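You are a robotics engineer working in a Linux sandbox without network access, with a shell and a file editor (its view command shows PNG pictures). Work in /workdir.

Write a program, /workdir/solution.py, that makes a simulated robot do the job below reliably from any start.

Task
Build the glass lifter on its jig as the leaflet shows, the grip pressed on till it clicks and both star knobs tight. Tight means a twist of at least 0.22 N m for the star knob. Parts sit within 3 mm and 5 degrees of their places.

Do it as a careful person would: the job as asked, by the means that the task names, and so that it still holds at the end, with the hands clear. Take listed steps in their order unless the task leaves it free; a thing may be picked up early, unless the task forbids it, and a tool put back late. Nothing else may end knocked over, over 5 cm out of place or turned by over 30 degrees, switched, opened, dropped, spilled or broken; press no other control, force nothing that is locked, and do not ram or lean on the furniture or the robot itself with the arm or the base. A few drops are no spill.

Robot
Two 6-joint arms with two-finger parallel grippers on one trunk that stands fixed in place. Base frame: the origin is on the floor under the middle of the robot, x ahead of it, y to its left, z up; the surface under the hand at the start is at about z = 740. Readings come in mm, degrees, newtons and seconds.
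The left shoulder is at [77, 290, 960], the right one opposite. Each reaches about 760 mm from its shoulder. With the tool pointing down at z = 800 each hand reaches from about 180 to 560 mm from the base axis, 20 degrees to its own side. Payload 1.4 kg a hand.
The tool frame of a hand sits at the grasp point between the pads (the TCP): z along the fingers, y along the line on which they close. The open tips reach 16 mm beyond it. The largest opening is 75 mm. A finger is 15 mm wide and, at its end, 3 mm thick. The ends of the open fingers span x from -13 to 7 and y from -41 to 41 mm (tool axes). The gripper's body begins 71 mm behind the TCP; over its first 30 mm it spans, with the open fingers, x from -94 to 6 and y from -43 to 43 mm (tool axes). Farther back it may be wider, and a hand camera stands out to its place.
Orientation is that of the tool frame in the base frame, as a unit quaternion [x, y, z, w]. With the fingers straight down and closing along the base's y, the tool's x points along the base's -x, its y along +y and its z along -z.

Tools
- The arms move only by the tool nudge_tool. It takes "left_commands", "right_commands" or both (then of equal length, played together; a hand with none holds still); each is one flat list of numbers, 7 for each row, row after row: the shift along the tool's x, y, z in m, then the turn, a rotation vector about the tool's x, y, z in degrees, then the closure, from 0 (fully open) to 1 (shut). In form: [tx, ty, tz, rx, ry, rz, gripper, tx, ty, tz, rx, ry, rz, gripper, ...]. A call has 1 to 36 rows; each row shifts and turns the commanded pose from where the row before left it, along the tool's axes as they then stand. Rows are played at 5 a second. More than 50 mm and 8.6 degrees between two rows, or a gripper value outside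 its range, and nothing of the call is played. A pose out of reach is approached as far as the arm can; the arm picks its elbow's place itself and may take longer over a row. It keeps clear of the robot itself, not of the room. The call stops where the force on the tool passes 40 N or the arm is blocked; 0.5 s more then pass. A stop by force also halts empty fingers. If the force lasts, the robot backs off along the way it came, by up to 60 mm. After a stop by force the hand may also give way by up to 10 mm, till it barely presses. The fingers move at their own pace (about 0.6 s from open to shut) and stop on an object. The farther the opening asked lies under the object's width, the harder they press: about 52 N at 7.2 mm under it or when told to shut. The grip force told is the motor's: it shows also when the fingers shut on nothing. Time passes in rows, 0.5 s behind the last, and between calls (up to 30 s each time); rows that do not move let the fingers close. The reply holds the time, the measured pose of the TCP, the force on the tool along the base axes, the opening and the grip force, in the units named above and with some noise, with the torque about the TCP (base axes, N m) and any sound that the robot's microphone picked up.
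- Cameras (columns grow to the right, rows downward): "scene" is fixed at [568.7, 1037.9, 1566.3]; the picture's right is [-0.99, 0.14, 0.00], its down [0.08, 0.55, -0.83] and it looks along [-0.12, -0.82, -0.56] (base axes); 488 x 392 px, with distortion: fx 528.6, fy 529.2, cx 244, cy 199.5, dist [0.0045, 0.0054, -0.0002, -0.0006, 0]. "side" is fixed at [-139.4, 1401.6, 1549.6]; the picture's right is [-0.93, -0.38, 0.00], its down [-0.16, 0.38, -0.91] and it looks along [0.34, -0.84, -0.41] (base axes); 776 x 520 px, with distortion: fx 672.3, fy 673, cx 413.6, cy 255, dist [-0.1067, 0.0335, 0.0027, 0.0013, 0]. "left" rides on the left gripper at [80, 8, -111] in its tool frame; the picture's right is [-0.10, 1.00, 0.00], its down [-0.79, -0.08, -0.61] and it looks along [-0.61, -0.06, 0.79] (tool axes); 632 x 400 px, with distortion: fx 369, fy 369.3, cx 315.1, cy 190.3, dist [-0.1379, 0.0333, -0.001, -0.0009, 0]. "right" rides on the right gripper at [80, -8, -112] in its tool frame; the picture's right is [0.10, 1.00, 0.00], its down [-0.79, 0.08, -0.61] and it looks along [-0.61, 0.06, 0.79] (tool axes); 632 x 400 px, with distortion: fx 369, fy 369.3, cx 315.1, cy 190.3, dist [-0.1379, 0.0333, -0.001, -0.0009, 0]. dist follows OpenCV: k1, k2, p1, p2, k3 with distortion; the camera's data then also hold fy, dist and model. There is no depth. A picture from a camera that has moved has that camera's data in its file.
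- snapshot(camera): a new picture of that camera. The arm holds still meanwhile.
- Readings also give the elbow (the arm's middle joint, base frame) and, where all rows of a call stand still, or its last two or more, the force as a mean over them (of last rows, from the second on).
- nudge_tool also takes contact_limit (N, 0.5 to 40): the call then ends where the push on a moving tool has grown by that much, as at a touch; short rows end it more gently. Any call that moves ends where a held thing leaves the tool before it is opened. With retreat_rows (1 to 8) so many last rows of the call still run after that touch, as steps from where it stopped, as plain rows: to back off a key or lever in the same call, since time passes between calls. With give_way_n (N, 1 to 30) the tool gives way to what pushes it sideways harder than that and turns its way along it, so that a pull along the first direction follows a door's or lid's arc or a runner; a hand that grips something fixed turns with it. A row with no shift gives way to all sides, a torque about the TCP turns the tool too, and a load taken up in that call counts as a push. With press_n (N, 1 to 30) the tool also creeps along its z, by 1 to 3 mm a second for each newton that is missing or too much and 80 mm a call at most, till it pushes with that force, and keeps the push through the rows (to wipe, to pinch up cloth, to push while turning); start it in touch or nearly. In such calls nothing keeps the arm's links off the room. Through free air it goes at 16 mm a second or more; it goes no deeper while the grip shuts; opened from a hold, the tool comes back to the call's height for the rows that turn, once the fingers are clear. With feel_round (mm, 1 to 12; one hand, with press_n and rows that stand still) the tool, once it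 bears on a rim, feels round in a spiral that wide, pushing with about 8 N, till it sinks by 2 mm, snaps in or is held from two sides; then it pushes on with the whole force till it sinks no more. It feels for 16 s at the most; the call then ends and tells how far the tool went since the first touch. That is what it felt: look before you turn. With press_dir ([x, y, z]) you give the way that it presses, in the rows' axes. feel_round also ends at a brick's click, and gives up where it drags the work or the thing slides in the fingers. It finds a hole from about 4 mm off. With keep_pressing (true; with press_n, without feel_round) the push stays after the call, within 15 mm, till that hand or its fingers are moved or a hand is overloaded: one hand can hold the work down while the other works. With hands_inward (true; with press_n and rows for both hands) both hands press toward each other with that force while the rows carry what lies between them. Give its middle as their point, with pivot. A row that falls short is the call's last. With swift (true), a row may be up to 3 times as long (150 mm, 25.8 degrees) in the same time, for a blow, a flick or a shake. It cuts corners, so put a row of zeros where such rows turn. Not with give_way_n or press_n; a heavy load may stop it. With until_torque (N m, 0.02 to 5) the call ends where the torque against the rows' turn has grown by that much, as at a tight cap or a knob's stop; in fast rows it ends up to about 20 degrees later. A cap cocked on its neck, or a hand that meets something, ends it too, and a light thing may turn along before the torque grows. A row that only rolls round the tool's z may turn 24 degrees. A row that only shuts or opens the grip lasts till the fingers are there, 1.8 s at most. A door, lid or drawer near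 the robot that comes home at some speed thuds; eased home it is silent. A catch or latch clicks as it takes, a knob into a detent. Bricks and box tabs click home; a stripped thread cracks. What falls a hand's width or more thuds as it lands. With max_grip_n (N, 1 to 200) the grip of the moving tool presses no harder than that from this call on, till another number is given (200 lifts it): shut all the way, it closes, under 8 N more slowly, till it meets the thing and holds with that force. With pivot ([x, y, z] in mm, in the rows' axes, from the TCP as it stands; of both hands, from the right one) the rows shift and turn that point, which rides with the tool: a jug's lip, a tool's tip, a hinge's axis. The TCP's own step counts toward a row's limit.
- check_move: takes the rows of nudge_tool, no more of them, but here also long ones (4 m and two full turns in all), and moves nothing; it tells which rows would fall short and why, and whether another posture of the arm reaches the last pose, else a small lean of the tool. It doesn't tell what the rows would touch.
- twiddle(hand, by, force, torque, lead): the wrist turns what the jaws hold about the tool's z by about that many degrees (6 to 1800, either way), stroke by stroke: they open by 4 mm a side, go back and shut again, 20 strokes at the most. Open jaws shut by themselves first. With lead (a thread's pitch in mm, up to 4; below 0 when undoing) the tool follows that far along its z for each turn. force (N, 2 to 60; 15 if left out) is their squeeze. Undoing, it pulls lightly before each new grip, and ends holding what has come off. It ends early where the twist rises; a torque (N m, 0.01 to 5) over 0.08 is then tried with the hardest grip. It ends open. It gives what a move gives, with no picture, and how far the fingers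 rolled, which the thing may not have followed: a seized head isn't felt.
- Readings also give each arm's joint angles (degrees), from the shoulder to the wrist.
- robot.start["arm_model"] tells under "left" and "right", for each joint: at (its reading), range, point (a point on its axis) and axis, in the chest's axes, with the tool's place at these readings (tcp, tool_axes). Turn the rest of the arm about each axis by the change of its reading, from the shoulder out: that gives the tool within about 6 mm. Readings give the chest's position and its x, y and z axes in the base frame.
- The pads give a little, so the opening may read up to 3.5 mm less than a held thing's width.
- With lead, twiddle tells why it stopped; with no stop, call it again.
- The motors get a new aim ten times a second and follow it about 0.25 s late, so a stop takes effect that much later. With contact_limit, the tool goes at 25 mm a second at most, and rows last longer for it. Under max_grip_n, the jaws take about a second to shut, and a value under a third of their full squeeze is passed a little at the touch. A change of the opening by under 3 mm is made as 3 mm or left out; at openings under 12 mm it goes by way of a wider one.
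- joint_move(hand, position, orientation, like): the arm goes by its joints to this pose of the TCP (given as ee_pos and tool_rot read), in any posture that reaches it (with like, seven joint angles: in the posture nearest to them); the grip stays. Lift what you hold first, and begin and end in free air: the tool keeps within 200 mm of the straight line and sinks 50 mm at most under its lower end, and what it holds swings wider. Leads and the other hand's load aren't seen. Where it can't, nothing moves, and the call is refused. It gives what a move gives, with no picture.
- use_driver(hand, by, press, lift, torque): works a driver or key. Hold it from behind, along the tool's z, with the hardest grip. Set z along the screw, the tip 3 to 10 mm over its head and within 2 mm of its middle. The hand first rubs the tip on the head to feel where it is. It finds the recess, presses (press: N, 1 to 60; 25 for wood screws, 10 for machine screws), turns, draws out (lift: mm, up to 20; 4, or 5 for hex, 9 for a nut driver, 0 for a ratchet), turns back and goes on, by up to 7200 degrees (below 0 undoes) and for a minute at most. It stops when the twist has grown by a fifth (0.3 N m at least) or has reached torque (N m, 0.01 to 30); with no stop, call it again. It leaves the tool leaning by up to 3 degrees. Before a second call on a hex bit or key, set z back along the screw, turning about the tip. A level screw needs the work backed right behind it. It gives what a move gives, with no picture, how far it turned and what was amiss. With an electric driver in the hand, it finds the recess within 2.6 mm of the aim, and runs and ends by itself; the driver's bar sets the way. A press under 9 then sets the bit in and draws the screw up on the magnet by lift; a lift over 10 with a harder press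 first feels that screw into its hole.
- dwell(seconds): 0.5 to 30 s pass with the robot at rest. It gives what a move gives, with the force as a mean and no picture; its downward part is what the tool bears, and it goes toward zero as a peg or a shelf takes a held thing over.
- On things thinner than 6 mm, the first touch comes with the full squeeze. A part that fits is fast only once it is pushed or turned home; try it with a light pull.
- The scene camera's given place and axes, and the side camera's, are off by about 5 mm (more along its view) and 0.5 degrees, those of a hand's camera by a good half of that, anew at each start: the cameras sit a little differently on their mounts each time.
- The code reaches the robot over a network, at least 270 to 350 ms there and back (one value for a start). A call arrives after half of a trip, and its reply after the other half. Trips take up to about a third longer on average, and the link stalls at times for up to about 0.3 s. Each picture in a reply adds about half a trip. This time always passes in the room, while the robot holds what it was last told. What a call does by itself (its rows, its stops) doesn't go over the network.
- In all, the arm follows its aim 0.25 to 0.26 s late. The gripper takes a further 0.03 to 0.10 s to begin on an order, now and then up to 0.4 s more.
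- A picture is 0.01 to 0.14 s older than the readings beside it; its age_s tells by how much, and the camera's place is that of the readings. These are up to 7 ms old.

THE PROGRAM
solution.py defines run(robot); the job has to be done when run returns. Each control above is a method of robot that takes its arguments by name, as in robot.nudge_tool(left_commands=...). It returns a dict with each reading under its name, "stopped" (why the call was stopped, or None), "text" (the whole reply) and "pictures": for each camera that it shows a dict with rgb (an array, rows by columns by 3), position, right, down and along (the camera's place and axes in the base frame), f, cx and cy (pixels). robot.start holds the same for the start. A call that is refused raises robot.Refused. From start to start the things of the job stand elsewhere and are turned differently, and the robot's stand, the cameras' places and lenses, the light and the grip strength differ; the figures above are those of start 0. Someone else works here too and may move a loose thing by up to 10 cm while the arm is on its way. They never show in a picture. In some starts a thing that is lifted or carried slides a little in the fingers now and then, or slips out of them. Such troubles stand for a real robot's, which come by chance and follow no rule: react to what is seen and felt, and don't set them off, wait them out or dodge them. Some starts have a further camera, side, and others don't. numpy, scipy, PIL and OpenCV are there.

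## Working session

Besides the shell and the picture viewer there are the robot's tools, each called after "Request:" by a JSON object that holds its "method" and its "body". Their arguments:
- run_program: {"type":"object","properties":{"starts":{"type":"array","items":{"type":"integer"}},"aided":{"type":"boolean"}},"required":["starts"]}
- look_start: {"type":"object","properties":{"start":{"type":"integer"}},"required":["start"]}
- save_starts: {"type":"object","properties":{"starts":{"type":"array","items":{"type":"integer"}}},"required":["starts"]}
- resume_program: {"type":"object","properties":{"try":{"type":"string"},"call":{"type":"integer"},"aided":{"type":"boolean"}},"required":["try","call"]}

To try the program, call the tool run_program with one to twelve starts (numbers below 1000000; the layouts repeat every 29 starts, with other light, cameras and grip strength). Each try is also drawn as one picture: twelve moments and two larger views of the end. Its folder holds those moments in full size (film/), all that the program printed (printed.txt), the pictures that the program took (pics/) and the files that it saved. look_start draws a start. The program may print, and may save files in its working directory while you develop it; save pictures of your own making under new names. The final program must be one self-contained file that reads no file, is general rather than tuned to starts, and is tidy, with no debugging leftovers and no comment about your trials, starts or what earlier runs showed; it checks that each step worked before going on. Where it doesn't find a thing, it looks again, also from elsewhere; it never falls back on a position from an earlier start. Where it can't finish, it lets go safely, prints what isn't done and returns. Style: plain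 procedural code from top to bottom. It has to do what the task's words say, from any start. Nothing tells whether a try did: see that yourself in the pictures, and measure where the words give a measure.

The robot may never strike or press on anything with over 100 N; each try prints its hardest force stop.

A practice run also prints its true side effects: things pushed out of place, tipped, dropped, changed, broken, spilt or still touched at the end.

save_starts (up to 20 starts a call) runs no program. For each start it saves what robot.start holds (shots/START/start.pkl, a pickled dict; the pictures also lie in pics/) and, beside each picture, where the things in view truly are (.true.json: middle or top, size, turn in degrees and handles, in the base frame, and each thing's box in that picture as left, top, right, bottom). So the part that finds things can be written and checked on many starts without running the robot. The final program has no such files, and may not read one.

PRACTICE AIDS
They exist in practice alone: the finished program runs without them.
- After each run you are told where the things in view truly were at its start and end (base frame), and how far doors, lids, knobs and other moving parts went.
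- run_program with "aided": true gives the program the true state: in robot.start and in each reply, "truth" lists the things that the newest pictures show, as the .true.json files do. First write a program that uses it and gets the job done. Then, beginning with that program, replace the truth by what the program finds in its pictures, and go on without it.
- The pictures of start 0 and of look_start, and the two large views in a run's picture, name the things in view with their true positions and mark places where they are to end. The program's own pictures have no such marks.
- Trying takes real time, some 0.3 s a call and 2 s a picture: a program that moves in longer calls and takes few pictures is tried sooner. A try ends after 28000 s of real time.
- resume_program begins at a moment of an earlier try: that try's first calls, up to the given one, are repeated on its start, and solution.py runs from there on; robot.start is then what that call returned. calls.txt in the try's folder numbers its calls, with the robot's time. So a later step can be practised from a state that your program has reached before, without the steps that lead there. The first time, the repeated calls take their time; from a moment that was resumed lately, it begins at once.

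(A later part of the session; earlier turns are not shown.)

```bash
cd /workdir && wc -l src/*.py && cat src/10_base.py src/20_shapes.py
```

```text
  222 src/10_base.py
  196 src/20_shapes.py
  170 src/30_motion.py
  235 src/40_vision.py
  172 src/50_find.py
  239 src/60_plan.py
  107 src/70_look.py
  185 src/80_handle.py
  404 src/85_build.py
   17 src/90_run.py
 1947 total
"""Builds the glass lifter on its jig: pads, springs, body, grip, star knobs.

Units are mm and degrees; poses are 4x4 matrices. The world frame is the base frame, levelled on the jig.
"""
import itertools

import cv2
import numpy as np
from scipy.spatial import ConvexHull
from scipy.spatial.transform import Rotation

HANDS = ('left', 'right')
SIDE = {'left': 1.0, 'right': -1.0}
OTHER = {'left': 'right', 'right': 'left'}
TABLE = 740.0
JIG_TOP = 752.0
OPEN = 75.0

STATE = {}
ARM = {}


class Failed(Exception):
    """A step could not be completed."""


class Slipped(Exception):
    """The held part has left the fingers, or has shifted too far in them."""


# ------------------------------------------------------------------ poses

FLIP = np.diag([-1.0, 1.0, -1.0])
UP = np.array([0.0, 0.0, 1.0])


def rx(a):
    c, s = np.cos(np.radians(a)), np.sin(np.radians(a))
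    return np.array([[1, 0, 0], [0, c, -s], [0, s, c]])


def ry(a):
    c, s = np.cos(np.radians(a)), np.sin(np.radians(a))
    return np.array([[c, 0, s], [0, 1, 0], [-s, 0, c]])


def rz(a):
    c, s = np.cos(np.radians(a)), np.sin(np.radians(a))
    return np.array([[c, -s, 0], [s, c, 0], [0, 0, 1]])


def rotm(v):
    return cv2.Rodrigues(np.radians(np.asarray(v, float)))[0]


def rotvec(R):
    return np.degrees(Rotation.from_matrix(R).as_rotvec())


def frame(R, p=0.0):
    T = np.eye(4)
    T[:3, :3], T[:3, 3] = R, p
    return T


def shift(p):
    return frame(np.eye(3), p)


def inv(T):
    return frame(T[:3, :3].T, -T[:3, :3].T @ T[:3, 3])


def apply(T, X):
    return np.asarray(X, float) @ T[:3, :3].T + T[:3, 3]


def twist(d):
    return frame(rotm(d[3:]), d[:3])


def untwist(T):
    return np.r_[T[:3, 3], rotvec(T[:3, :3])]


def adjoint(T):
    """Maps a small shift and turn given in the frame T to the frame that T is given in."""
    R = T[:3, :3]
    return np.block([[R, np.radians(np.cross(T[:3, 3], R.T).T)], [np.zeros((3, 3)), R]])


def unit(v):
    return v / (np.linalg.norm(v, axis=-1, keepdims=True) + 1e-12)


def yaw_of(T):
    return np.degrees(np.arctan2(T[1, 0], T[0, 0]))


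def lean_of(T):
    return np.degrees(np.arccos(np.clip(T[2, 2], -1, 1)))


def wrap(a, period=360.0):
    return (a + period / 2) % period - period / 2


def apart(A, B):
    """Level distance between two poses."""
    return np.hypot(*(A[:2, 3] - B[:2, 3]))


def pointing(p, yaw=0.0, pitch=0.0):
    """A tool pose: fingers down, the camera looking along yaw, the tips pitched that way."""
    return frame(rz(yaw) @ ry(-pitch) @ FLIP, p)


def between(A, B, s):
    return frame(A[:3, :3] @ rotm(s * rotvec(A[:3, :3].T @ B[:3, :3])), A[:3, 3] + s * (B[:3, 3] - A[:3, 3]))


# ------------------------------------------------------------------ arm model

LOW = np.array([-140.0, -80.0, -58.0, -172.0, -80.0, -112.0])
HIGH = np.array([140.0, 110.0, 80.0, -8.0, 80.0, 112.0])
LEEWAY = np.array([1.0, 1.0, 2.2, 1.0, 1.0, 1.0])
TCP_OFFSET = np.array([-44.0, 0.0, -166.3])
LINK_MASS = np.array([1.4, 1.0, 0.45, 0.35, 0.8])
SAG = np.array([0.0, 0.06, 0.25, 0.55, 0.5, 0.0])
PLAY = np.array([0.17, 0.09, 0.04, 0.08, 0.12, 0.07])


def shoulder(h):
    return np.array([60.0, 300.0 * SIDE[h], 960.0])


def chain(h, a):
    """Joint places, joint axes and tool pose of the ideal arm."""
    R1 = rz(a[0])
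    R2 = R1 @ ry(a[1])
    R3 = R2 @ ry(a[2])
    R4 = R3 @ ry(a[3])
    R5 = R4 @ rx(a[4])
    R6 = R5 @ rz(a[5])
    places = np.cumsum([shoulder(h), 20 * R1[:, 0], 264 * R2[:, 2], R3 @ [245, 0, 60], -74 * R4[:, 2], np.zeros(3)], 0)
    axes = np.array([UP, R1[:, 1], R1[:, 1], R1[:, 1], R4[:, 0], R5[:, 2]])
    return places, axes, frame(R6 @ FLIP, places[5] + R6 @ TCP_OFFSET)


def forward(h, a):
    return chain(h, a)[2]


def backward(h, T):
    """Joint angles of the ideal arm for a tool pose, or None."""
    R = T[:3, :3] @ FLIP
    wrist = T[:3, 3] - R @ TCP_OFFSET - shoulder(h)
    a1 = np.degrees(np.arctan2(wrist[1], wrist[0]))
    M = rz(-a1) @ R
    pitch, a5, a6 = np.degrees([np.arctan2(M[0, 2], M[2, 2]), np.arcsin(-M[1, 2]), np.arctan2(M[1, 0], M[1, 1])])
    u = rz(-a1) @ wrist + ry(pitch) @ [0, 0, 74] - [20, 0, 0]
    fore = np.hypot(245, 60)
    cosine = (u @ u - 264 ** 2 - fore ** 2) / (2 * 264 * fore)
    if abs(cosine) > 1:
        return None
    bend = np.arccos(cosine)
    a2 = np.degrees(np.arctan2(u[0], u[2]) - np.arctan2(fore * np.sin(bend), 264 + fore * cosine))
    a3 = np.degrees(bend - np.arctan2(245, 60))
    return np.array([a1, a2, a3, pitch - a2 - a3, a5, a6])


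def levers(places, axes, point):
    """Shift of a point (mm) and turn (degrees) for one degree about each axis."""
    return np.vstack([np.radians(np.cross(axes, point - places).T), axes.T])


def gravity(h, q):
    """Torque of the arm's own weight on each joint, N m."""
    P, A, T = chain(h, q)
    middles = np.array([(P[1] + P[2]) / 2, (P[2] + P[3]) / 2, (P[3] + P[4]) / 2, P[4], apply(T, [-35, 0, -100])])
    arms = np.cross(middles[None] - P[:, None], -9.81e-3 * UP) * LINK_MASS[None, :, None]
    return ((arms * A[:, None]).sum(2) * np.triu(np.ones((6, 5)), -1)).sum(1)


def read_joints(reply, h):
    """Joint angles, sharpened with the finer readings of the tool and the elbow."""
    r = np.array(reply[h + '_joint angles'])[[0, 1, 3, 4, 5, 6]] - [0, 0, 90, 90, 90, 0]
    q = r * [-SIDE[h], 1, 1, 1, SIDE[h], SIDE[h]]
    P, A, T = chain(h, q)
    R = Rotation.from_quat(reply[h + '_tool_rot']).as_matrix()
    rows = np.vstack([np.eye(6), levers(P, A, T[:3, 3]), levers(P, A, P[2])[:3] * [1, 1, 0, 0, 0, 0]])
    gaps = np.r_[np.zeros(6), reply[h + '_ee_pos'] - T[:3, 3], rotvec(R @ T[:3, :3].T), reply[h + '_elbow'] - P[2]]
    noise = np.repeat([0.03, 0.03, 0.1, 0.06, 0.15], 3)
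    return q + np.linalg.lstsq(rows / noise[:, None], gaps / noise, rcond=None)[0]


def footing(h):
    """How the arm's base truly stands, as a correction in the world frame."""
    return shift(shoulder(h)) @ twist(ARM[h]['errors'][6:]) @ shift(-shoulder(h))


def true_chain(h, link):
    P, A, T = chain(h, link + ARM[h]['errors'][:6] + SAG * gravity(h, link))
    B = footing(h)
    return apply(B, P), A @ B[:3, :3].T, B @ T


def tool_pose(h):
    return true_chain(h, ARM[h]['link'])[2]


def joints_for(h, T, slack=0.0):
    """Joint readings that bring the true tool to a pose, or None if that is out of range."""
    a = backward(h, inv(footing(h)) @ T)
    if a is None:
        return None
    q = a - ARM[h]['errors'][:6]
    if (q < LOW - slack * LEEWAY).any() or (q > HIGH + slack).any():
        return None
    return q - SAG * gravity(h, q)


# ------------------------------------------------------------------ shapes of the parts

ANY, DARK, WOOD, YELLOW, RED, GREY, LINE = range(7)
TINT = np.array([[0, 0, 0], [0.33, 0.34, 0.33], [-0.7, -0.3, 0], [-0.3, -0.45, 0.75], [-0.45, 0.55, 0.35],
                 [-1.3, 0.1, 1.0], [0.5, 0.4, 0.1]])
GREY_ON_WOOD = np.array([0.77, 0.07, -1.14])
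POINT, ALONG, OUT, FACE_A, FACE_B = (slice(k, k + 3) for k in range(0, 15, 3))
KIND, WEIGHT, CREASE = 15, 16, 17


def edges(A, B, out, kind, weight=1.0, step=3.0, face_a=UP, face_b=UP, crease=-1.0):
    """Samples segments into rows; the columns are named above. A crease below 0 means a drawn line."""
    A, B = np.atleast_2d(A).astype(float), np.atleast_2d(B).astype(float)
    n = np.maximum(1, np.round(np.linalg.norm(B - A, axis=1) / step)).astype(int)
    i = np.repeat(np.arange(len(A)), n)
    s = (np.arange(len(i)) - np.repeat(np.cumsum(n) - n, n) + 0.5) / n[i]
    vectors = [unit(np.broadcast_to(v, A.shape)[i]) for v in (B - A, out, face_a, face_b)]
    numbers = [np.broadcast_to(v, len(A))[i] for v in (kind, weight, crease)]
    return np.column_stack([A[i] + s[:, None] * (B - A)[i], *vectors, *numbers])


def circle(r, z, x=0.0, n=48):
    a = (np.arange(n) + 0.5) * 2 * np.pi / n
    return np.c_[x + r * np.cos(a), r * np.sin(a), z + 0 * a]


def oblong(x0, x1, w, z):
    return np.array([[x1, w, z], [x0, w, z], [x0, -w, z], [x1, -w, z]], float)


def loft(rings, kind, weight=1.0, step=3.0, crease=0.4, core=None):
    """A solid drawn through a stack of outlines: its edges, its corners and its bounding planes."""
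    R = np.array(rings, float)
    N = np.roll(R, -1, 1)
    cap = unit(np.cross(R[0] - R[0].mean(0), N[0] - R[0].mean(0)).sum(0))
    turn = np.sign(cap @ (R[-1] - R[0]).mean(0))
    faces = turn * unit(np.cross(N[1:] - R[:-1], R[1:] - N[:-1]))
    caps = np.tile(turn * cap, (1, R.shape[1], 1))
    bands = np.concatenate([-caps, faces, caps])
    pairs = (R, R[:-1]), (N, R[1:]), (bands[:-1], faces), (bands[1:], np.roll(faces, 1, 1))
    A, B, face_a, face_b = (np.vstack([a.reshape(-1, 3), b.reshape(-1, 3)]) for a, b in pairs)
    sharp = crease * ((face_a * face_b).sum(1) < 0.8)
    hull = ConvexHull(np.vstack(rings if core is None else core))
    return dict(edges=edges(A, B, face_a + face_b, kind, weight, step, face_a, face_b, sharp),
                corners=[R.reshape(-1, 3)], planes=[np.unique(hull.equations.round(5), axis=0)])


def drawn(ring, kind, weight=1.0, step=3.0, keep=slice(None)):
    """A level outline on a surface."""
    ends = np.roll(ring, -1, 0)
    return dict(edges=edges(ring[keep], ends[keep], np.cross(ends - ring, UP)[keep], kind, weight, step),
                corners=[], planes=[])


def join(*shapes):
    return dict(edges=np.vstack([s['edges'] for s in shapes]),
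                corners=[c for s in shapes for c in s['corners']], planes=[p for s in shapes for p in s['planes']])


def moved(T, shape):
    E = shape['edges'].copy()
    for columns in (POINT, ALONG, OUT, FACE_A, FACE_B):
        E[:, columns] = E[:, columns] @ T[:3, :3].T
    E[:, POINT] += T[:3, 3]
    return dict(edges=E, corners=[apply(T, c) for c in shape['corners']], planes=[p @ inv(T) for p in shape['planes']])


def both_ends(shape):
    return join(shape, moved(frame(rz(180)), shape))


SEAT = 120.0
PAD_THICK, SHANK_TOP, STUD_TOP = 6.0, 25.5, 46.5
SPRING_TOP = 13.6
BOSS_TOP, BAR_TOP, SHOULDER_TOP = 26.0, 46.8, 52.0
GRIP_TOP = 13.7
KNOB_TOP = 18.0


def jig_shape():
    board = loft([oblong(-194.6, 194.6, 59.7, z) for z in (-11.5, 0)], WOOD, step=5, crease=1)
    board['edges'][board['edges'][:, 2] < -1, WEIGHT] = 0.2
    angle = np.abs(np.arange(72) * 5 - 175)
    ring = drawn(circle(45.5, 0, SEAT, 72), LINE, step=4, keep=(angle < 158) & (np.abs(angle - 55) > 9))
    return join(board, both_ends(join(ring, drawn(oblong(167, 179, 4, 0), DARK, step=2, keep=[3]))))


def pad_shape():
    disc = loft([circle(45, z, n=72) for z in (0, PAD_THICK)], GREY, crease=0)
    tab = loft([oblong(43, 57.7, 5.7, z) for z in (0, 3.3)], GREY, step=2, crease=0)
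    shank = loft([oblong(-w, w, w, z) for w, z in ((6, PAD_THICK), (6, SHANK_TOP), (3, 30.5))], ANY, 0.6)
    stud = loft([circle(4, z, n=16) for z in (29.5, STUD_TOP - 0.7)], ANY, 0.5, crease=0)
    return join(disc, tab, shank, stud, drawn(circle(30, PAD_THICK), ANY))


def spring_shape():
    rings = [circle(r, z, n=40) for r, z in ((11.45, 0), (12.45, 1.2), (12.45, SPRING_TOP - 1.2), (11.45, SPRING_TOP))]
    return join(loft(rings, GREY, step=1.5, crease=0), drawn(circle(10.4, SPRING_TOP - 0.3, n=40), ANY, 0.8))


def body_shape():
    cup = loft([circle(r, z, SEAT, 72) for r, z in ((46, 0), (46, 4), (30, 15.9), (15.5, 22))], YELLOW, step=4)
    cup['edges'][cup['edges'][:, 2] < 0.1, KIND:CREASE] = ANY, 0.3
    boss = loft([circle(16.1, z, SEAT, 32) for z in (20, BOSS_TOP)], YELLOW)
    hole = drawn(oblong(SEAT - 6.33, SEAT + 6.33, 6.33, BOSS_TOP), DARK, 1.5, 2)
    side = (49.9, SHOULDER_TOP), (61.1, SHOULDER_TOP), (94.6, 16.4), (75.6, 4.2), (49.9, 32.2)
    ramp = loft([[(x, y, z) for x, z in side] for y in (-13.5, 13.5)], YELLOW)
    half = [(9.95, 32.5), (10.85, 33.4), (10.85, BAR_TOP - 0.9), (9.95, BAR_TOP)]
    section = half + [(-y, z) for y, z in half[::-1]]
    bar = loft([[(x, y, z) for y, z in section] for x in (-51, 51)], YELLOW, step=4, crease=0)
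    return join(both_ends(join(cup, boss, hole, ramp)), bar)


def grip_shape():
    half = [(14.5, 0), (14.5, GRIP_TOP - 1.2), (13.3, GRIP_TOP)]
    section = half + [(-y, z) for y, z in half[::-1]]
    shape = loft([[(x, y, z) for y, z in section] for x in (-49.3, 49.3)], GREY, step=2.5, crease=0)
    E = shape['edges']
    mouths = [edges([x, -10, 8.4], [x, 10, 8.4], [x, 0, -50], GREY, 1.0, 1.5, [x, 0, 0], [x, 0, 0]) for x in (-49.3, 49.3)]
    shape['edges'] = np.vstack([E[(E[:, 2] > 0.1) | (np.abs(E[:, ALONG][:, 0]) > 0.9)], *mouths])
    return shape


def knob_shape():
    r = 19.7 + 1.15 * np.cos(7 * (np.arange(56) + 0.5) * 2 * np.pi / 56)
    rings = [circle(r, 7.3, n=56), circle(r, KNOB_TOP - 1.3, n=56), circle(r - 1.3, KNOB_TOP, n=56)]
    star = loft(rings, RED, crease=0.6, core=[circle(18.5, 7.3), circle(18.5, KNOB_TOP)])
    E = star['edges']
    E[E[:, 2] < 8, KIND:CREASE] = ANY, 0.5
    star['edges'] = E[np.abs(E[:, ALONG][:, 2]) < 0.1]
    hub = loft([circle(10, z, n=24) for z in (0, 7.3)], ANY, 0.3, crease=0)
    return join(star, hub, drawn(circle(4.0, KNOB_TOP, n=20), DARK, 1.0))


SHAPE = dict(jig=jig_shape(), pad=pad_shape(), spring=spring_shape(), body=body_shape(), grip=grip_shape(),
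             knob=knob_shape())
PINS = both_ends(join(*(drawn(circle(2.1, 6, n=10) + [SEAT, 0, 0] + 50 * rz(a)[:, 0], GREY) for a in (12.4, 125, -125, -12.4))))
SYMMETRY = dict(jig=180.0, pad=360.0, spring=0.0, body=180.0, grip=180.0, knob=360 / 7)


def finger_edges(h, width):
    """The outline of the fingers in their own camera, in the tool frame."""
    w, s, found = width / 2, SIDE[h], []
    for f in (1, -1):
        found.append(edges([7.36, f * (w + 1.41), 14], [7.73, f * (w + 6.02), -12.4], [0, f, 0], DARK))
        found.append(edges([7.78, f * (w + 7.24), -16.4], [8.1, f * (w + 20.01), -47.3], [0, f, 0], DARK))
        if w > 30:
            found.append(edges([-13.65, f * w, 8], [-39.46, f * w, -32], [0, -f, 0], DARK))
            found.append(edges([5, f * w, 15.8], [-3, f * w, 15.8], [0, -f, 0], DARK, step=1.5))
    if w > 30:
        found.append(edges([6.14, s * (w - 12), -63.03], [6.14, s * (w - 28), -63.03], UP, DARK, step=2))
        found.append(edges([6.14, s * (w - 35.4), -65], [6.14, s * (w - 35.4), -70], [0, -s, 0], DARK, step=1))
        found.append(edges([-2, -s * 2, -69.23], [-2, -s * 18, -69.23], UP, DARK, step=2))
    return dict(edges=np.vstack(found), corners=[], planes=[], always=True)


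def hand_pieces(h, width):
    """Convex pieces of the gripper, in the tool frame."""
    w = width / 2
    levels = (16, -9, 1.5), (-14, -28, 6.5), (-51, -53, 23), (-68, -80, 24)
    pieces = [[(x, f * (w + y), z) for z, back, thick in pair for x in (8, back) for y in (0, thick)]
              for f in (1, -1) for pair in zip(levels, levels[1:])]
    pieces.append([(x, SIDE[h] * (w + y), z) for x in (7, -15) for y in (-36, 22) for z in (-62, -72)])
    pieces.append([(x, y, z) for x in (7, -94) for y in (-43, 43) for z in (-69, -100)])
    return [np.array(piece, float) for piece in pieces]


def crossings(shape, X, eye):
    """For each point, as seen from the eye: is a solid in front of it, and is one behind it?"""
    front, back = np.zeros(len(X), bool), np.zeros(len(X), bool)
    for planes in shape['planes']:
        rate = (X - eye) @ planes[:, :3].T
        t = -(planes[:, :3] @ eye + planes[:, 3] + 0.35) / np.where(rate == 0, 1e-12, rate)
        enter = np.where(rate < 0, t, 0).max(1)
        hit = enter < np.where(rate >= 0, t, 9).min(1)
        front |= hit & (enter < 1)
        back |= hit & (enter >= 1)
    return front, back


def outline(shape, eye):
    """The edges of a shape that show from the eye."""
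    E = shape['edges']
    if shape.get('always'):
        return E
    view = unit(eye - E[:, POINT])
    a, b, end_on = ((view * E[:, columns]).sum(1) for columns in (FACE_A, FACE_B, ALONG))
    shown = ((a * b < 0) | ((np.minimum(a, b) > 0.15) & (E[:, CREASE] != 0))) & (np.abs(end_on) < 0.95)
    E, rim = E[shown], (a * b < 0)[shown]
    front, back = crossings(shape, E[:, POINT], eye)
    inner = (E[:, CREASE] >= 0) & (back | ~rim)
    E[inner, KIND] = ANY
    E[inner, WEIGHT] *= np.where(rim, 0.4, E[:, CREASE])[inner]
    return E[~front]
```

```bash
cd /workdir && cat src/30_motion.py src/40_vision.py
```

```text
# ------------------------------------------------------------------ moving the soft arm

STIFFNESS = np.radians([80.0, 80.0, 80.0, 10.0, 10.0, 10.0])
FRICTION = np.array([0.5, 1.7, 1.1, 1.2, 1.05, 1.0])
BREAKAWAY = np.array([0.8, 1.8, 1.05, 1.2, 1.3, 1.0])
BIAS = np.array([0.0, -0.3, -0.3, 0.1, 0.0, 0.0])
JOINTS = np.arange(6)
JOINT_SETS = np.array(list(itertools.product((False, True), repeat=6)))


def note(reply):
    """Takes in the readings of a reply. The links follow the motors with a little play."""
    for h in HANDS:
        arm = ARM[h]
        arm['q'] = read_joints(reply, h)
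        arm['link'] = np.clip(arm.get('link', arm['q']), arm['q'] - PLAY, arm['q'] + PLAY)
        arm['width'] = reply[h + '_width']
    STATE['reply'] = reply
    STATE['heard'] += str(reply.get('heard') or '')
    return reply


def give(h, q, force, torque=(0, 0, 0)):
    """How far the aim must lead the joints for the tool to exert a force and a torque (N, N m)."""
    P, A, T = chain(h, q)
    return (np.cross(A, T[:3, 3] - P) @ force / 1000 + A @ np.asarray(torque, float)) / STIFFNESS


def neutral(h, q):
    """The aim at which friction holds each joint in the middle of its band, under the load and the push wanted."""
    return q + ARM[h]['drag'].mean(0) + give(h, q, (ARM[h]['weight'] - ARM[h]['press']) * UP)


def play(h, aims, widths=None, **options):
    """Sends a list of joint aims as rows."""
    arm = ARM[h]
    widths = [arm['asked']] * len(aims) if widths is None else widths
    aims, widths = list(aims), list(widths)
    for k in range(len(aims))[::-1]:
        last = aims[k - 1] if k else arm['aim']
        step = untwist(inv(forward(h, last)) @ forward(h, aims[k]))
        n = int(max(np.linalg.norm(step[:3]) / 42, np.linalg.norm(step[3:]) / 7.6)) + 1
        aims[k:k + 1], widths[k:k + 1] = np.linspace(last, aims[k], n + 1)[1:], [widths[k]] * n
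    poses = [forward(h, a) for a in (arm['aim'], *aims)]
    rows = [[*(untwist(inv(A) @ B) / [1000, 1000, 1000, 1, 1, 1]), 1 - w / OPEN]
            for A, B, w in zip(poses, poses[1:], widths)]
    for first in range(0, len(rows), 36):
        chunk = rows[first:first + 36]
        reply = note(STATE['robot'].nudge_tool(**{h + '_commands': np.ravel(chunk).tolist()}, **options))
        arm['aim'], arm['asked'] = aims[first + len(chunk) - 1], widths[first + len(chunk) - 1]
        if reply['stopped']:
            log(h, 'stopped:', reply['stopped'])  #D
            anchor(h)
        if arm['held'] and abs(arm['width'] - arm['hold width']) > 3:
            raise Slipped(h)
        if reply['stopped']:
            break
    return reply


def anchor(h):
    """Sets the aim to a known value where the arm stands, after a call that moved it by itself."""
    arm = ARM[h]
    aim = neutral(h, arm['q'])
    T = forward(h, aim)
    like = np.insert(aim * [-SIDE[h], 1, 1, 1, SIDE[h], SIDE[h]] + [0, 0, 90, 90, 90, 0], 2, 0)
    note(STATE['robot'].joint_move(hand=h, position=T[:3, 3].tolist(), like=like.tolist(),
                                   orientation=Rotation.from_matrix(T[:3, :3]).as_quat().tolist()))
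    arm['aim'] = aim


def paced(h, path, pace):
    """Spreads rows along a joint path, about pace mm each, easing in and out."""
    path = np.array(path)
    moves = np.array([untwist(inv(forward(h, a)) @ forward(h, b)) for a, b in zip(path, path[1:])])
    steps = np.max([np.linalg.norm(moves[:, :3], axis=1), 4.5 * np.linalg.norm(moves[:, 3:], axis=1),
                    4.5 * np.abs(np.diff(path, axis=0)).max(1)], 0)
    length = np.r_[0, np.cumsum(steps + 1e-6)]
    n = int(np.ceil(length[-1] / pace)) + 2
    speed = np.minimum(np.minimum(np.arange(n) + 0.7, np.arange(n)[::-1] + 0.4), 2.5)
    at = np.cumsum(speed) / speed.sum() * length[-1]
    return np.column_stack([np.interp(at, length, path[:, j]) for j in JOINTS])


def follow(h, path, pace=25.0, width=None):
    """Runs along a joint path, leading each joint by its friction, and learns that friction."""
    arm = ARM[h]
    stops = paced(h, [arm['q'], *path], pace)
    way = np.diff(np.vstack([arm['q'], stops]), axis=0)
    way = np.clip(way / np.linalg.norm(way, axis=1)[:, None].clip(1e-6) * 25, -1, 1)
    band = (arm['drag'][1] - arm['drag'][0]) / 2
    aims = [neutral(h, q) + band * w for q, w in zip(stops, way)]
    aims += [aims[-1]] * 2 + [neutral(h, stops[-1])]
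    moved_far = np.abs(stops[-1] - stops[max(0, len(stops) - 7)]) > 1.0
    reply = play(h, aims, None if width is None else [width] * len(aims))
    miss = arm['q'] - stops[-1]
    if not arm['press'] and not reply['stopped'] and np.abs(miss).max() < 1.5:
        arm['drag'][(way[-1] > 0).astype(int), JOINTS] -= 0.5 * miss * (moved_far & (np.abs(way[-1]) == 1))
    log(h, 'follow miss', miss, way[-1].round(1), len(aims))  #D
    return reply


def go_straight(h, goal, pace=8.0, width=None):
    """Moves the tool straight toward a pose, as far as the arm reaches."""
    start, path = tool_pose(h), [ARM[h]['q']]
    for s in np.linspace(0, 1, 2 + int(np.abs(untwist(inv(start) @ goal)).max() / 6)):
        q = joints_for(h, between(start, goal, s), 5)
        path += [] if q is None else [q]
    lead = PLAY * np.clip((path[-1] - path[-2:][0]) / 0.05, -1, 1)
    return follow(h, [q + lead for q in path[2:] or path[-1:]], pace, width)


def pulse(h, step):
    """Moves joints by small steps: a short push past their friction, then back to rest."""
    arm = ARM[h]
    before, way = arm['q'], np.sign(step)
    side = (way > 0).astype(int)
    push = np.abs(step) + arm['breakaway'][side, JOINTS]
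    out = neutral(h, before) + way * push
    play(h, [out, out, neutral(h, before + step)])
    gone = (arm['q'] - before) * way
    change = np.where(gone > 0.03, 0.6 * (np.abs(step) - gone), np.minimum(np.abs(step), 0.15) + 0.08)
    arm['breakaway'][side, JOINTS] += np.clip(change, -0.4, 0.4) * np.abs(way)
    arm['breakaway'] = np.clip(arm['breakaway'], 0.3 * BREAKAWAY, BREAKAWAY + 1.0)
    log(h, 'pulse', step, '->', arm['q'] - before)  #D


def error_of(h, goal, point):
    """What a point of the tool, and the tool's turn, still lack to a pose (world axes)."""
    T = tool_pose(h)
    return np.r_[apply(goal, point) - apply(T, point), rotvec(goal[:3, :3] @ T[:3, :3].T)]


def settle(h, goal, point, within, tries=10):
    """Pulses the tool onto a pose. within: the allowed level, height, lean and turn errors at the tool's point."""
    arm = ARM[h]
    allowed = np.array(within, float)[[0, 0, 1, 2, 2, 3]]
    for _ in range(tries):
        error = error_of(h, goal, point) / allowed
        if error @ error < 1:
            break
        places, axes, T = true_chain(h, arm['link'])
        J = levers(places, axes, apply(T, point)) / allowed[:, None]
        options = []
        for used in JOINT_SETS[1:]:
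            K = J * used
            scatter = (K * K).sum(0)
            step = np.linalg.solve(K.T @ K + np.diag(0.05 * scatter + 1e-3), K.T @ error)
            options.append((((K @ step - error) ** 2).sum() + scatter @ (0.1 ** 2 + 0.05 * step ** 2), step))
        expected, step = min(options, key=lambda option: option[0])
        if expected > error @ error - 0.4:
            break
        step = np.where(np.abs(step) > 0.01, arm['link'] + step + PLAY * np.sign(step) - arm['q'], 0)
        pulse(h, np.clip(step, -2.5, 2.5))


def bear(h, force, rows=3):
    """Presses down with a force in N from where the tool stands, and keeps that push in the moves that follow."""
    arm = ARM[h]
    arm['press'] = force
    aim = neutral(h, arm['q'])
    return play(h, [arm['aim'] + s * (aim - arm['aim']) for s in np.minimum(np.arange(1, rows + 3) / rows, 1)])


def set_fingers(h, width, rows, **options):
    """Opens or shuts the fingers while the arm rests."""
    play(h, [ARM[h]['aim']] * rows, [width] * rows, **options)
    return ARM[h]['width']


# ------------------------------------------------------------------ fitting shapes to pictures

def project(p, X):
    """Pixels of points that are given in the camera's frame."""
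    z = np.maximum(X[..., 2], 1e-3)
    x, y = X[..., 0] / z, X[..., 1] / z
    k1, k2, p1, p2, k3 = p['dist']
    r2 = np.minimum(x * x + y * y, 2.5)
    k = 1 + r2 * (k1 + r2 * (k2 + r2 * k3))
    return np.stack([p['f'] * (x * k + 2 * p1 * x * y + p2 * (r2 + 2 * x * x)) + p['cx'],
                     p['fy'] * (y * k + p1 * (r2 + 2 * y * y) + 2 * p2 * x * y) + p['cy']], -1)


def sample(image, u):
    u = np.clip(u, -9, 9999).astype(np.float32)
    return cv2.remap(image, u[..., 0], u[..., 1], cv2.INTER_LINEAR, borderMode=cv2.BORDER_REPLICATE)


def camera_pose(p):
    return true_chain(p['hand'], p['link'])[2] @ ARM[p['hand']]['mount']


def cover(p, T, pieces, grow):
    """The pixels that convex pieces hide; T is their pose in the camera's frame."""
    mask = np.zeros(p['image'].shape[:2], np.uint8)
    for corners in pieces:
        if len(corners) < 12:
            corners = np.vstack([corners, *[(corners + np.roll(corners, k, 0)) / 2 for k in range(1, 5)]])
        X = apply(T, corners)
        X = X[X[:, 2] > 10]
        if len(X) > 2 and (np.hypot(X[:, 0], X[:, 1]) / X[:, 2]).min() < 1.5:
            cv2.fillConvexPoly(mask, cv2.convexHull(np.clip(project(p, X), -3000, 3000).round().astype(np.int32)), 1)
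    return cv2.dilate(mask, cv2.getStructuringElement(cv2.MORPH_ELLIPSE, (2 * grow + 1, 2 * grow + 1)))


def mask_hand(p):
    p['mask'] = cover(p, inv(ARM[p['hand']]['mount']), hand_pieces(p['hand'], p['width']), 3)


def develop(h, raw):
    """Prepares a hand camera's picture: colours balanced on the blue table, the gripper masked."""
    arm = ARM[h]
    image = cv2.GaussianBlur(raw['rgb'].astype(np.float32), (0, 0), 0.6)
    p = {key: raw[key] for key in ('f', 'fy', 'cx', 'cy', 'dist')}
    p.update(hand=h, link=arm['link'], width=arm['width'], image=image)
    mask_hand(p)
    free = image[p['mask'] == 0] + 6
    blue = free[(free[:, 2] > 1.12 * free[:, 0]) & (free[:, 2] > free[:, 1]) & (free[:, 2] > 60)]
    if len(blue) > 4000 or (len(blue) > 200 and 'table' not in arm):
        arm['table'] = np.median(blue, 0)
    table = arm.get('table', TABLE_COLOUR)
    p['image'] = (image * TABLE_COLOUR / table).astype(np.float32)
    return p


def snapshot(h):
    return develop(h, STATE['robot'].snapshot(camera=h)['pictures'][h])


def in_view(p, X, u, mask):
    rows, columns = mask.shape
    ok = (X[..., 2] > 20) & (np.hypot(X[..., 0], X[..., 1]) < 1.35 * X[..., 2])
    ok &= (u[..., 0] > 3) & (u[..., 0] < columns - 4) & (u[..., 1] > 3) & (u[..., 1] < rows - 4)
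    ok[ok] = mask[u[ok][:, 1].round().astype(int), u[ok][:, 0].round().astype(int)] == 0
    return ok


def edges_in_picture(p, T, shape, mask, blockers=()):
    """The edges that show, their places in the camera's frame, their pixels and their outward normals."""
    E = outline(shape, inv(T)[:3, 3])
    X = apply(T, E[:, POINT])
    u = project(p, X)
    ok = in_view(p, X, u, mask)
    for pose, other in blockers:
        ok[ok] = ~crossings(other, apply(inv(pose), X[ok]), inv(pose)[:3, 3])[0]
    E, X, u = E[ok], X[ok], u[ok]
    along, out = (project(p, X + 0.05 * E[:, columns] @ T[:3, :3].T) - u for columns in (ALONG, OUT))
    n = unit(np.c_[along[:, 1], -along[:, 0]])
    return E, X, u, n * np.where((n * out).sum(1) < 0, -1, 1)[:, None], ok.mean() if len(ok) else 0.0


def contrast(kind, outer, inner, ground):
    """The step in colour across edges. A grey part is told from its ground by hue, so that shadows do not count."""
    step, kind = outer - inner, kind[:, None]
    warmth = (ground[..., 0] - ground[..., 2]) / (ground.mean(2) + 10)
    strength = np.where((kind == GREY) & (warmth > 0.2), step @ GREY_ON_WOOD, (step * TINT[kind]).sum(2))
    unknown = (kind == ANY) | ((kind == GREY) & (warmth > -0.13) & (warmth <= 0.2))
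    return np.where(unknown, np.sqrt((step ** 2).mean(2)), strength)


def response(p, u, n, kind, offsets):
    """Edge strength at half-pixel offsets along the normals."""
    s = np.r_[offsets[0] - np.arange(4, 0, -1) / 2, offsets, offsets[-1] + np.arange(1, 5) / 2]
    at, side = u[:, None] + s[None, :, None] * n[:, None], 1.2 * np.c_[-n[:, 1], n[:, 0]][:, None]
    profile = sum(sample(p['image'], at + k * side) for k in (-1, 0, 1)) / 3
    tinted = (profile * TINT[kind][:, None]).sum(2)
    line = 0.75 * (tinted[:, 8:] + tinted[:, :-8]) - 1.5 * tinted[:, 4:-4] - 0.45 * np.abs(tinted[:, 8:] - tinted[:, :-8])
    strength = contrast(kind, profile[:, 6:-2], profile[:, 2:-6], profile[:, -2:].mean(1, keepdims=True))
    strength = np.where((kind == LINE)[:, None], line, strength)
    return strength / (0.04 * profile.mean((1, 2)) + 4)[:, None]


def peaks(strength, offsets):
    """The three strongest edges along each normal: offsets and strengths."""
    middle = strength[:, 1:-1]
    tops = np.where((middle >= strength[:, :-2]) & (middle > strength[:, 2:]) & (middle > 0.45), middle, 0)
    k, i = np.argsort(-tops, 1)[:, :3], np.arange(len(strength))[:, None]
    a, b, c = (strength[i, k + d] for d in range(3))
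    return offsets[k + 1] + 0.5 * np.clip(0.5 * (a - c) / np.minimum(a - 2 * b + c, -1e-6), -1, 1), tops[i, k]


def fit(p, expected, shape, sigma, T=None, reaches=(8, 4, 2.5), mask=None, blockers=()):
    """Fits a shape's pose in the camera's frame. sigma: how far it may be from the expected pose, in its own axes."""
    mask = p['mask'] if mask is None else mask
    prior = np.diag(1 / np.square(np.array(sigma, float))) if np.ndim(sigma) == 1 else sigma
    T = expected if T is None else T
    for reach in reaches:
        E, X, u, n, share = edges_in_picture(p, T, shape, mask, blockers)
        if len(E) < 8:
            return dict(T=T, score=0.0, count=0, share=share)
        offsets = np.arange(-reach, reach + 0.1, 0.5)
        strength = response(p, u, n, E[:, KIND].astype(int), offsets)
        strength[sample(mask, u[:, None] + offsets[None, :, None] * n[:, None]) > 0] = 0
        found, power = peaks(strength, offsets)
        G = np.stack([((project(p, X + 0.01 * axis) - u) * n).sum(1) / 0.01 for axis in T[:3, :3].T], 1)
        J = np.c_[G, np.radians(np.cross(E[:, POINT], G))]
        worth = power / (power + 1.5) * np.sqrt(power / (power.max(1, keepdims=True) + 1e-9))
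        d, off_prior, i = np.zeros(6), untwist(inv(expected) @ T), np.arange(len(E))
        for soft in np.geomspace(0.6 * reach, max(0.5, 0.15 * reach), 6):
            w = worth / (1 + ((found - (J @ d)[:, None]) / soft) ** 2 / 2) ** 2
            k = w.argmax(1)
            weighted = J * (w[i, k] * E[:, WEIGHT] / (0.5 + 0.3 * soft) ** 2)[:, None]
            H, pull = weighted.T @ J, weighted.T @ found[i, k]
            d = np.linalg.solve(H + prior, pull - prior @ off_prior)
        T = T @ twist(d)
    good = (np.abs(found[i, k] - J @ d) < np.maximum(1.0, 0.5 * p['f'] / X[:, 2])) & (power[i, k] > 0.7)
    return dict(T=T, H=H, pull=pull - H @ d, edges=E, good=good, count=int(good.sum()), share=share,
                score=float(good @ E[:, WEIGHT] / E[:, WEIGHT].sum()))


def slide(p, T, shape, radius, step=2.0, mask=None, blockers=()):
    """The best shift of a shape across the picture, within a radius in pixels, and how well it matches there."""
    mask = p['mask'] if mask is None else mask
    E, X, u, n, _ = edges_in_picture(p, T, shape, 0 * mask, blockers)
    if len(E) < 8:
        return T, 0.0
    span = np.arange(-radius, radius + 0.1, step)
    shifts = np.stack(np.meshgrid(span, span), -1).reshape(-1, 2)
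    image = cv2.GaussianBlur(p['image'], (0, 0), 0.6 * step)
    at, across, kind = u[:, None] + shifts, n[:, None] * (0.5 + 0.6 * step), E[:, KIND].astype(int)
    A, B, C = (sample(image, at + k * across) for k in (1, -1, 0))
    a, b, c = ((v * TINT[kind][:, None]).sum(2) for v in (A, B, C))
    line = 2 * (a + b - 2 * c) - np.abs(a - b)
    strength = np.where((kind == LINE)[:, None], line, contrast(kind, A, B, A)).clip(0)
    match = E[:, WEIGHT] @ np.where(sample(mask, at) > 0, 0.1, strength / (strength + 20)) / E[:, WEIGHT].sum()
    best = shifts[match.argmax()] / p['f'] * X[:, 2].mean()
    return shift([*best, 0]) @ T, match.max()


def spin(p, T, shape, angles, mask=None, blockers=()):
    """The pose, among turns about the shape's own axis, whose edges show most strongly."""
    mask = p['mask'] if mask is None else mask
    poses, matches = [T @ frame(rz(a)) for a in angles], []
    for pose in poses:
        E, _, u, n, _ = edges_in_picture(p, pose, shape, mask, blockers)
        power = response(p, u, n, E[:, KIND].astype(int), np.arange(-1, 1.1, 0.5)).max(1).clip(0) if len(E) else 0
        matches.append((E[:, WEIGHT] * (power / (power + 2) - 0.3)).sum())
    return poses[int(np.argmax(matches))]


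# ------------------------------------------------------------------ calibration

TABLE_COLOUR = np.array([110.0, 130.0, 160.0])
ARM_MEAN = np.r_[0, -0.8, -0.5, np.zeros(9)]
ARM_SPREAD = np.array([1.5, 1.0, 1.2, 2.0, 2.0, 3.0, 2.0, 3.0, 1.0, 0.25, 0.3, 0.01])


def fit_mount(h, pictures):
    """Finds how a camera sits on its gripper, from the outline of the fingers."""
    arm = ARM[h]
    stated = inv(arm['stated mount'])
    prior = adjoint(stated).T @ np.diag(1 / np.square([3, 3, 3, 0.3, 0.3, 0.3])) @ adjoint(stated)
    views = [(p, finger_edges(h, p['width']), 0 * p['mask']) for p in pictures]
    starts = [fit(p, stated, shape, prior, slide(p, stated, shape, 26, 2, blank)[0], (12, 8, 5, 3), blank)
              for p, shape, blank in views]
    T = max(starts, key=lambda m: m['count'])['T']
    for reach in (5, 3, 2.5):
        fits = [fit(p, T, shape, [1e-3] * 6, None, (reach,), blank) for p, shape, blank in views]
        fits = [m for m in fits if m['count']]
        pull = sum(m['pull'] for m in fits) - prior @ untwist(inv(stated) @ T)
        T = T @ twist(np.linalg.solve(sum(m['H'] for m in fits) + prior, pull))
    arm['mount'] = inv(T)
    log(h, 'mount', untwist(stated @ arm['mount']), np.array([m['score'] for m in fits]))  #D
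    for p in pictures:
        mask_hand(p)


def calibrate():
    """Fits the errors of the arms' joints and bases, and the jig's place, to all sightings of the jig."""
    n = len(ARM_SPREAD)
    lift = np.zeros(2 * n + 3)
    lift[[8, n + 8]] = 4.0
    prior = np.linalg.inv(np.diag(np.r_[ARM_SPREAD, ARM_SPREAD, 100, 100, 30] ** 2) + np.outer(lift, lift))
    for _ in range(3):
        jig = STATE['jig']
        A, b = prior.copy(), -prior @ np.r_[ARM['left']['errors'] - ARM_MEAN, ARM['right']['errors'] - ARM_MEAN, 0, 0, 0]
        for h, link, seen, spread in STATE['sightings']:
            places, axes, T = true_chain(h, link)
            placed = T @ ARM[h]['mount'] @ seen
            half_turn = frame(rz(180 * (placed[:3, 0] @ jig[:3, 0] < 0)))
            placed = placed @ half_turn
            miss = np.r_[jig[:3, 3] - placed[:3, 3], rotvec(jig[:3, :3] @ placed[:3, :3].T)]
            joints, about_jig = levers(places, axes, jig[:3, 3]), shift(-jig[:3, 3])
            J, k = np.zeros((6, 2 * n + 3)), n * HANDS.index(h)
            J[:, k:k + n] = np.c_[joints, adjoint(about_jig @ shift(shoulder(h)))]
            J[[0, 1, 5], [-3, -2, -1]] = -1
            turn = adjoint(frame(jig[:3, :3]) @ half_turn)
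            W = np.linalg.inv(turn @ spread @ turn.T + 0.08 ** 2 * joints @ joints.T + np.diag([0.04] * 3 + [4e-4] * 3))
            W /= 1 + miss @ W @ miss / 30
            A += J.T @ W @ J
            b += J.T @ W @ miss
        d = np.linalg.solve(A, b)
        ARM['left']['errors'] = ARM['left']['errors'] + d[:n]
        ARM['right']['errors'] = ARM['right']['errors'] + d[n:2 * n]
        STATE['jig'] = frame(rz(yaw_of(jig) + d[-1]), jig[:3, 3] + [d[-3], d[-2], 0])


def record_sighting(p, m):
    """Keeps a good fit of the jig for the calibration."""
    if m['score'] > 0.7 and m['count'] > 80:
        STATE['sightings'].append((p['hand'], p['link'], m['T'], 4 * np.linalg.inv(m['H'] + 1e-4 * np.eye(6))))
        return True
    return False
```

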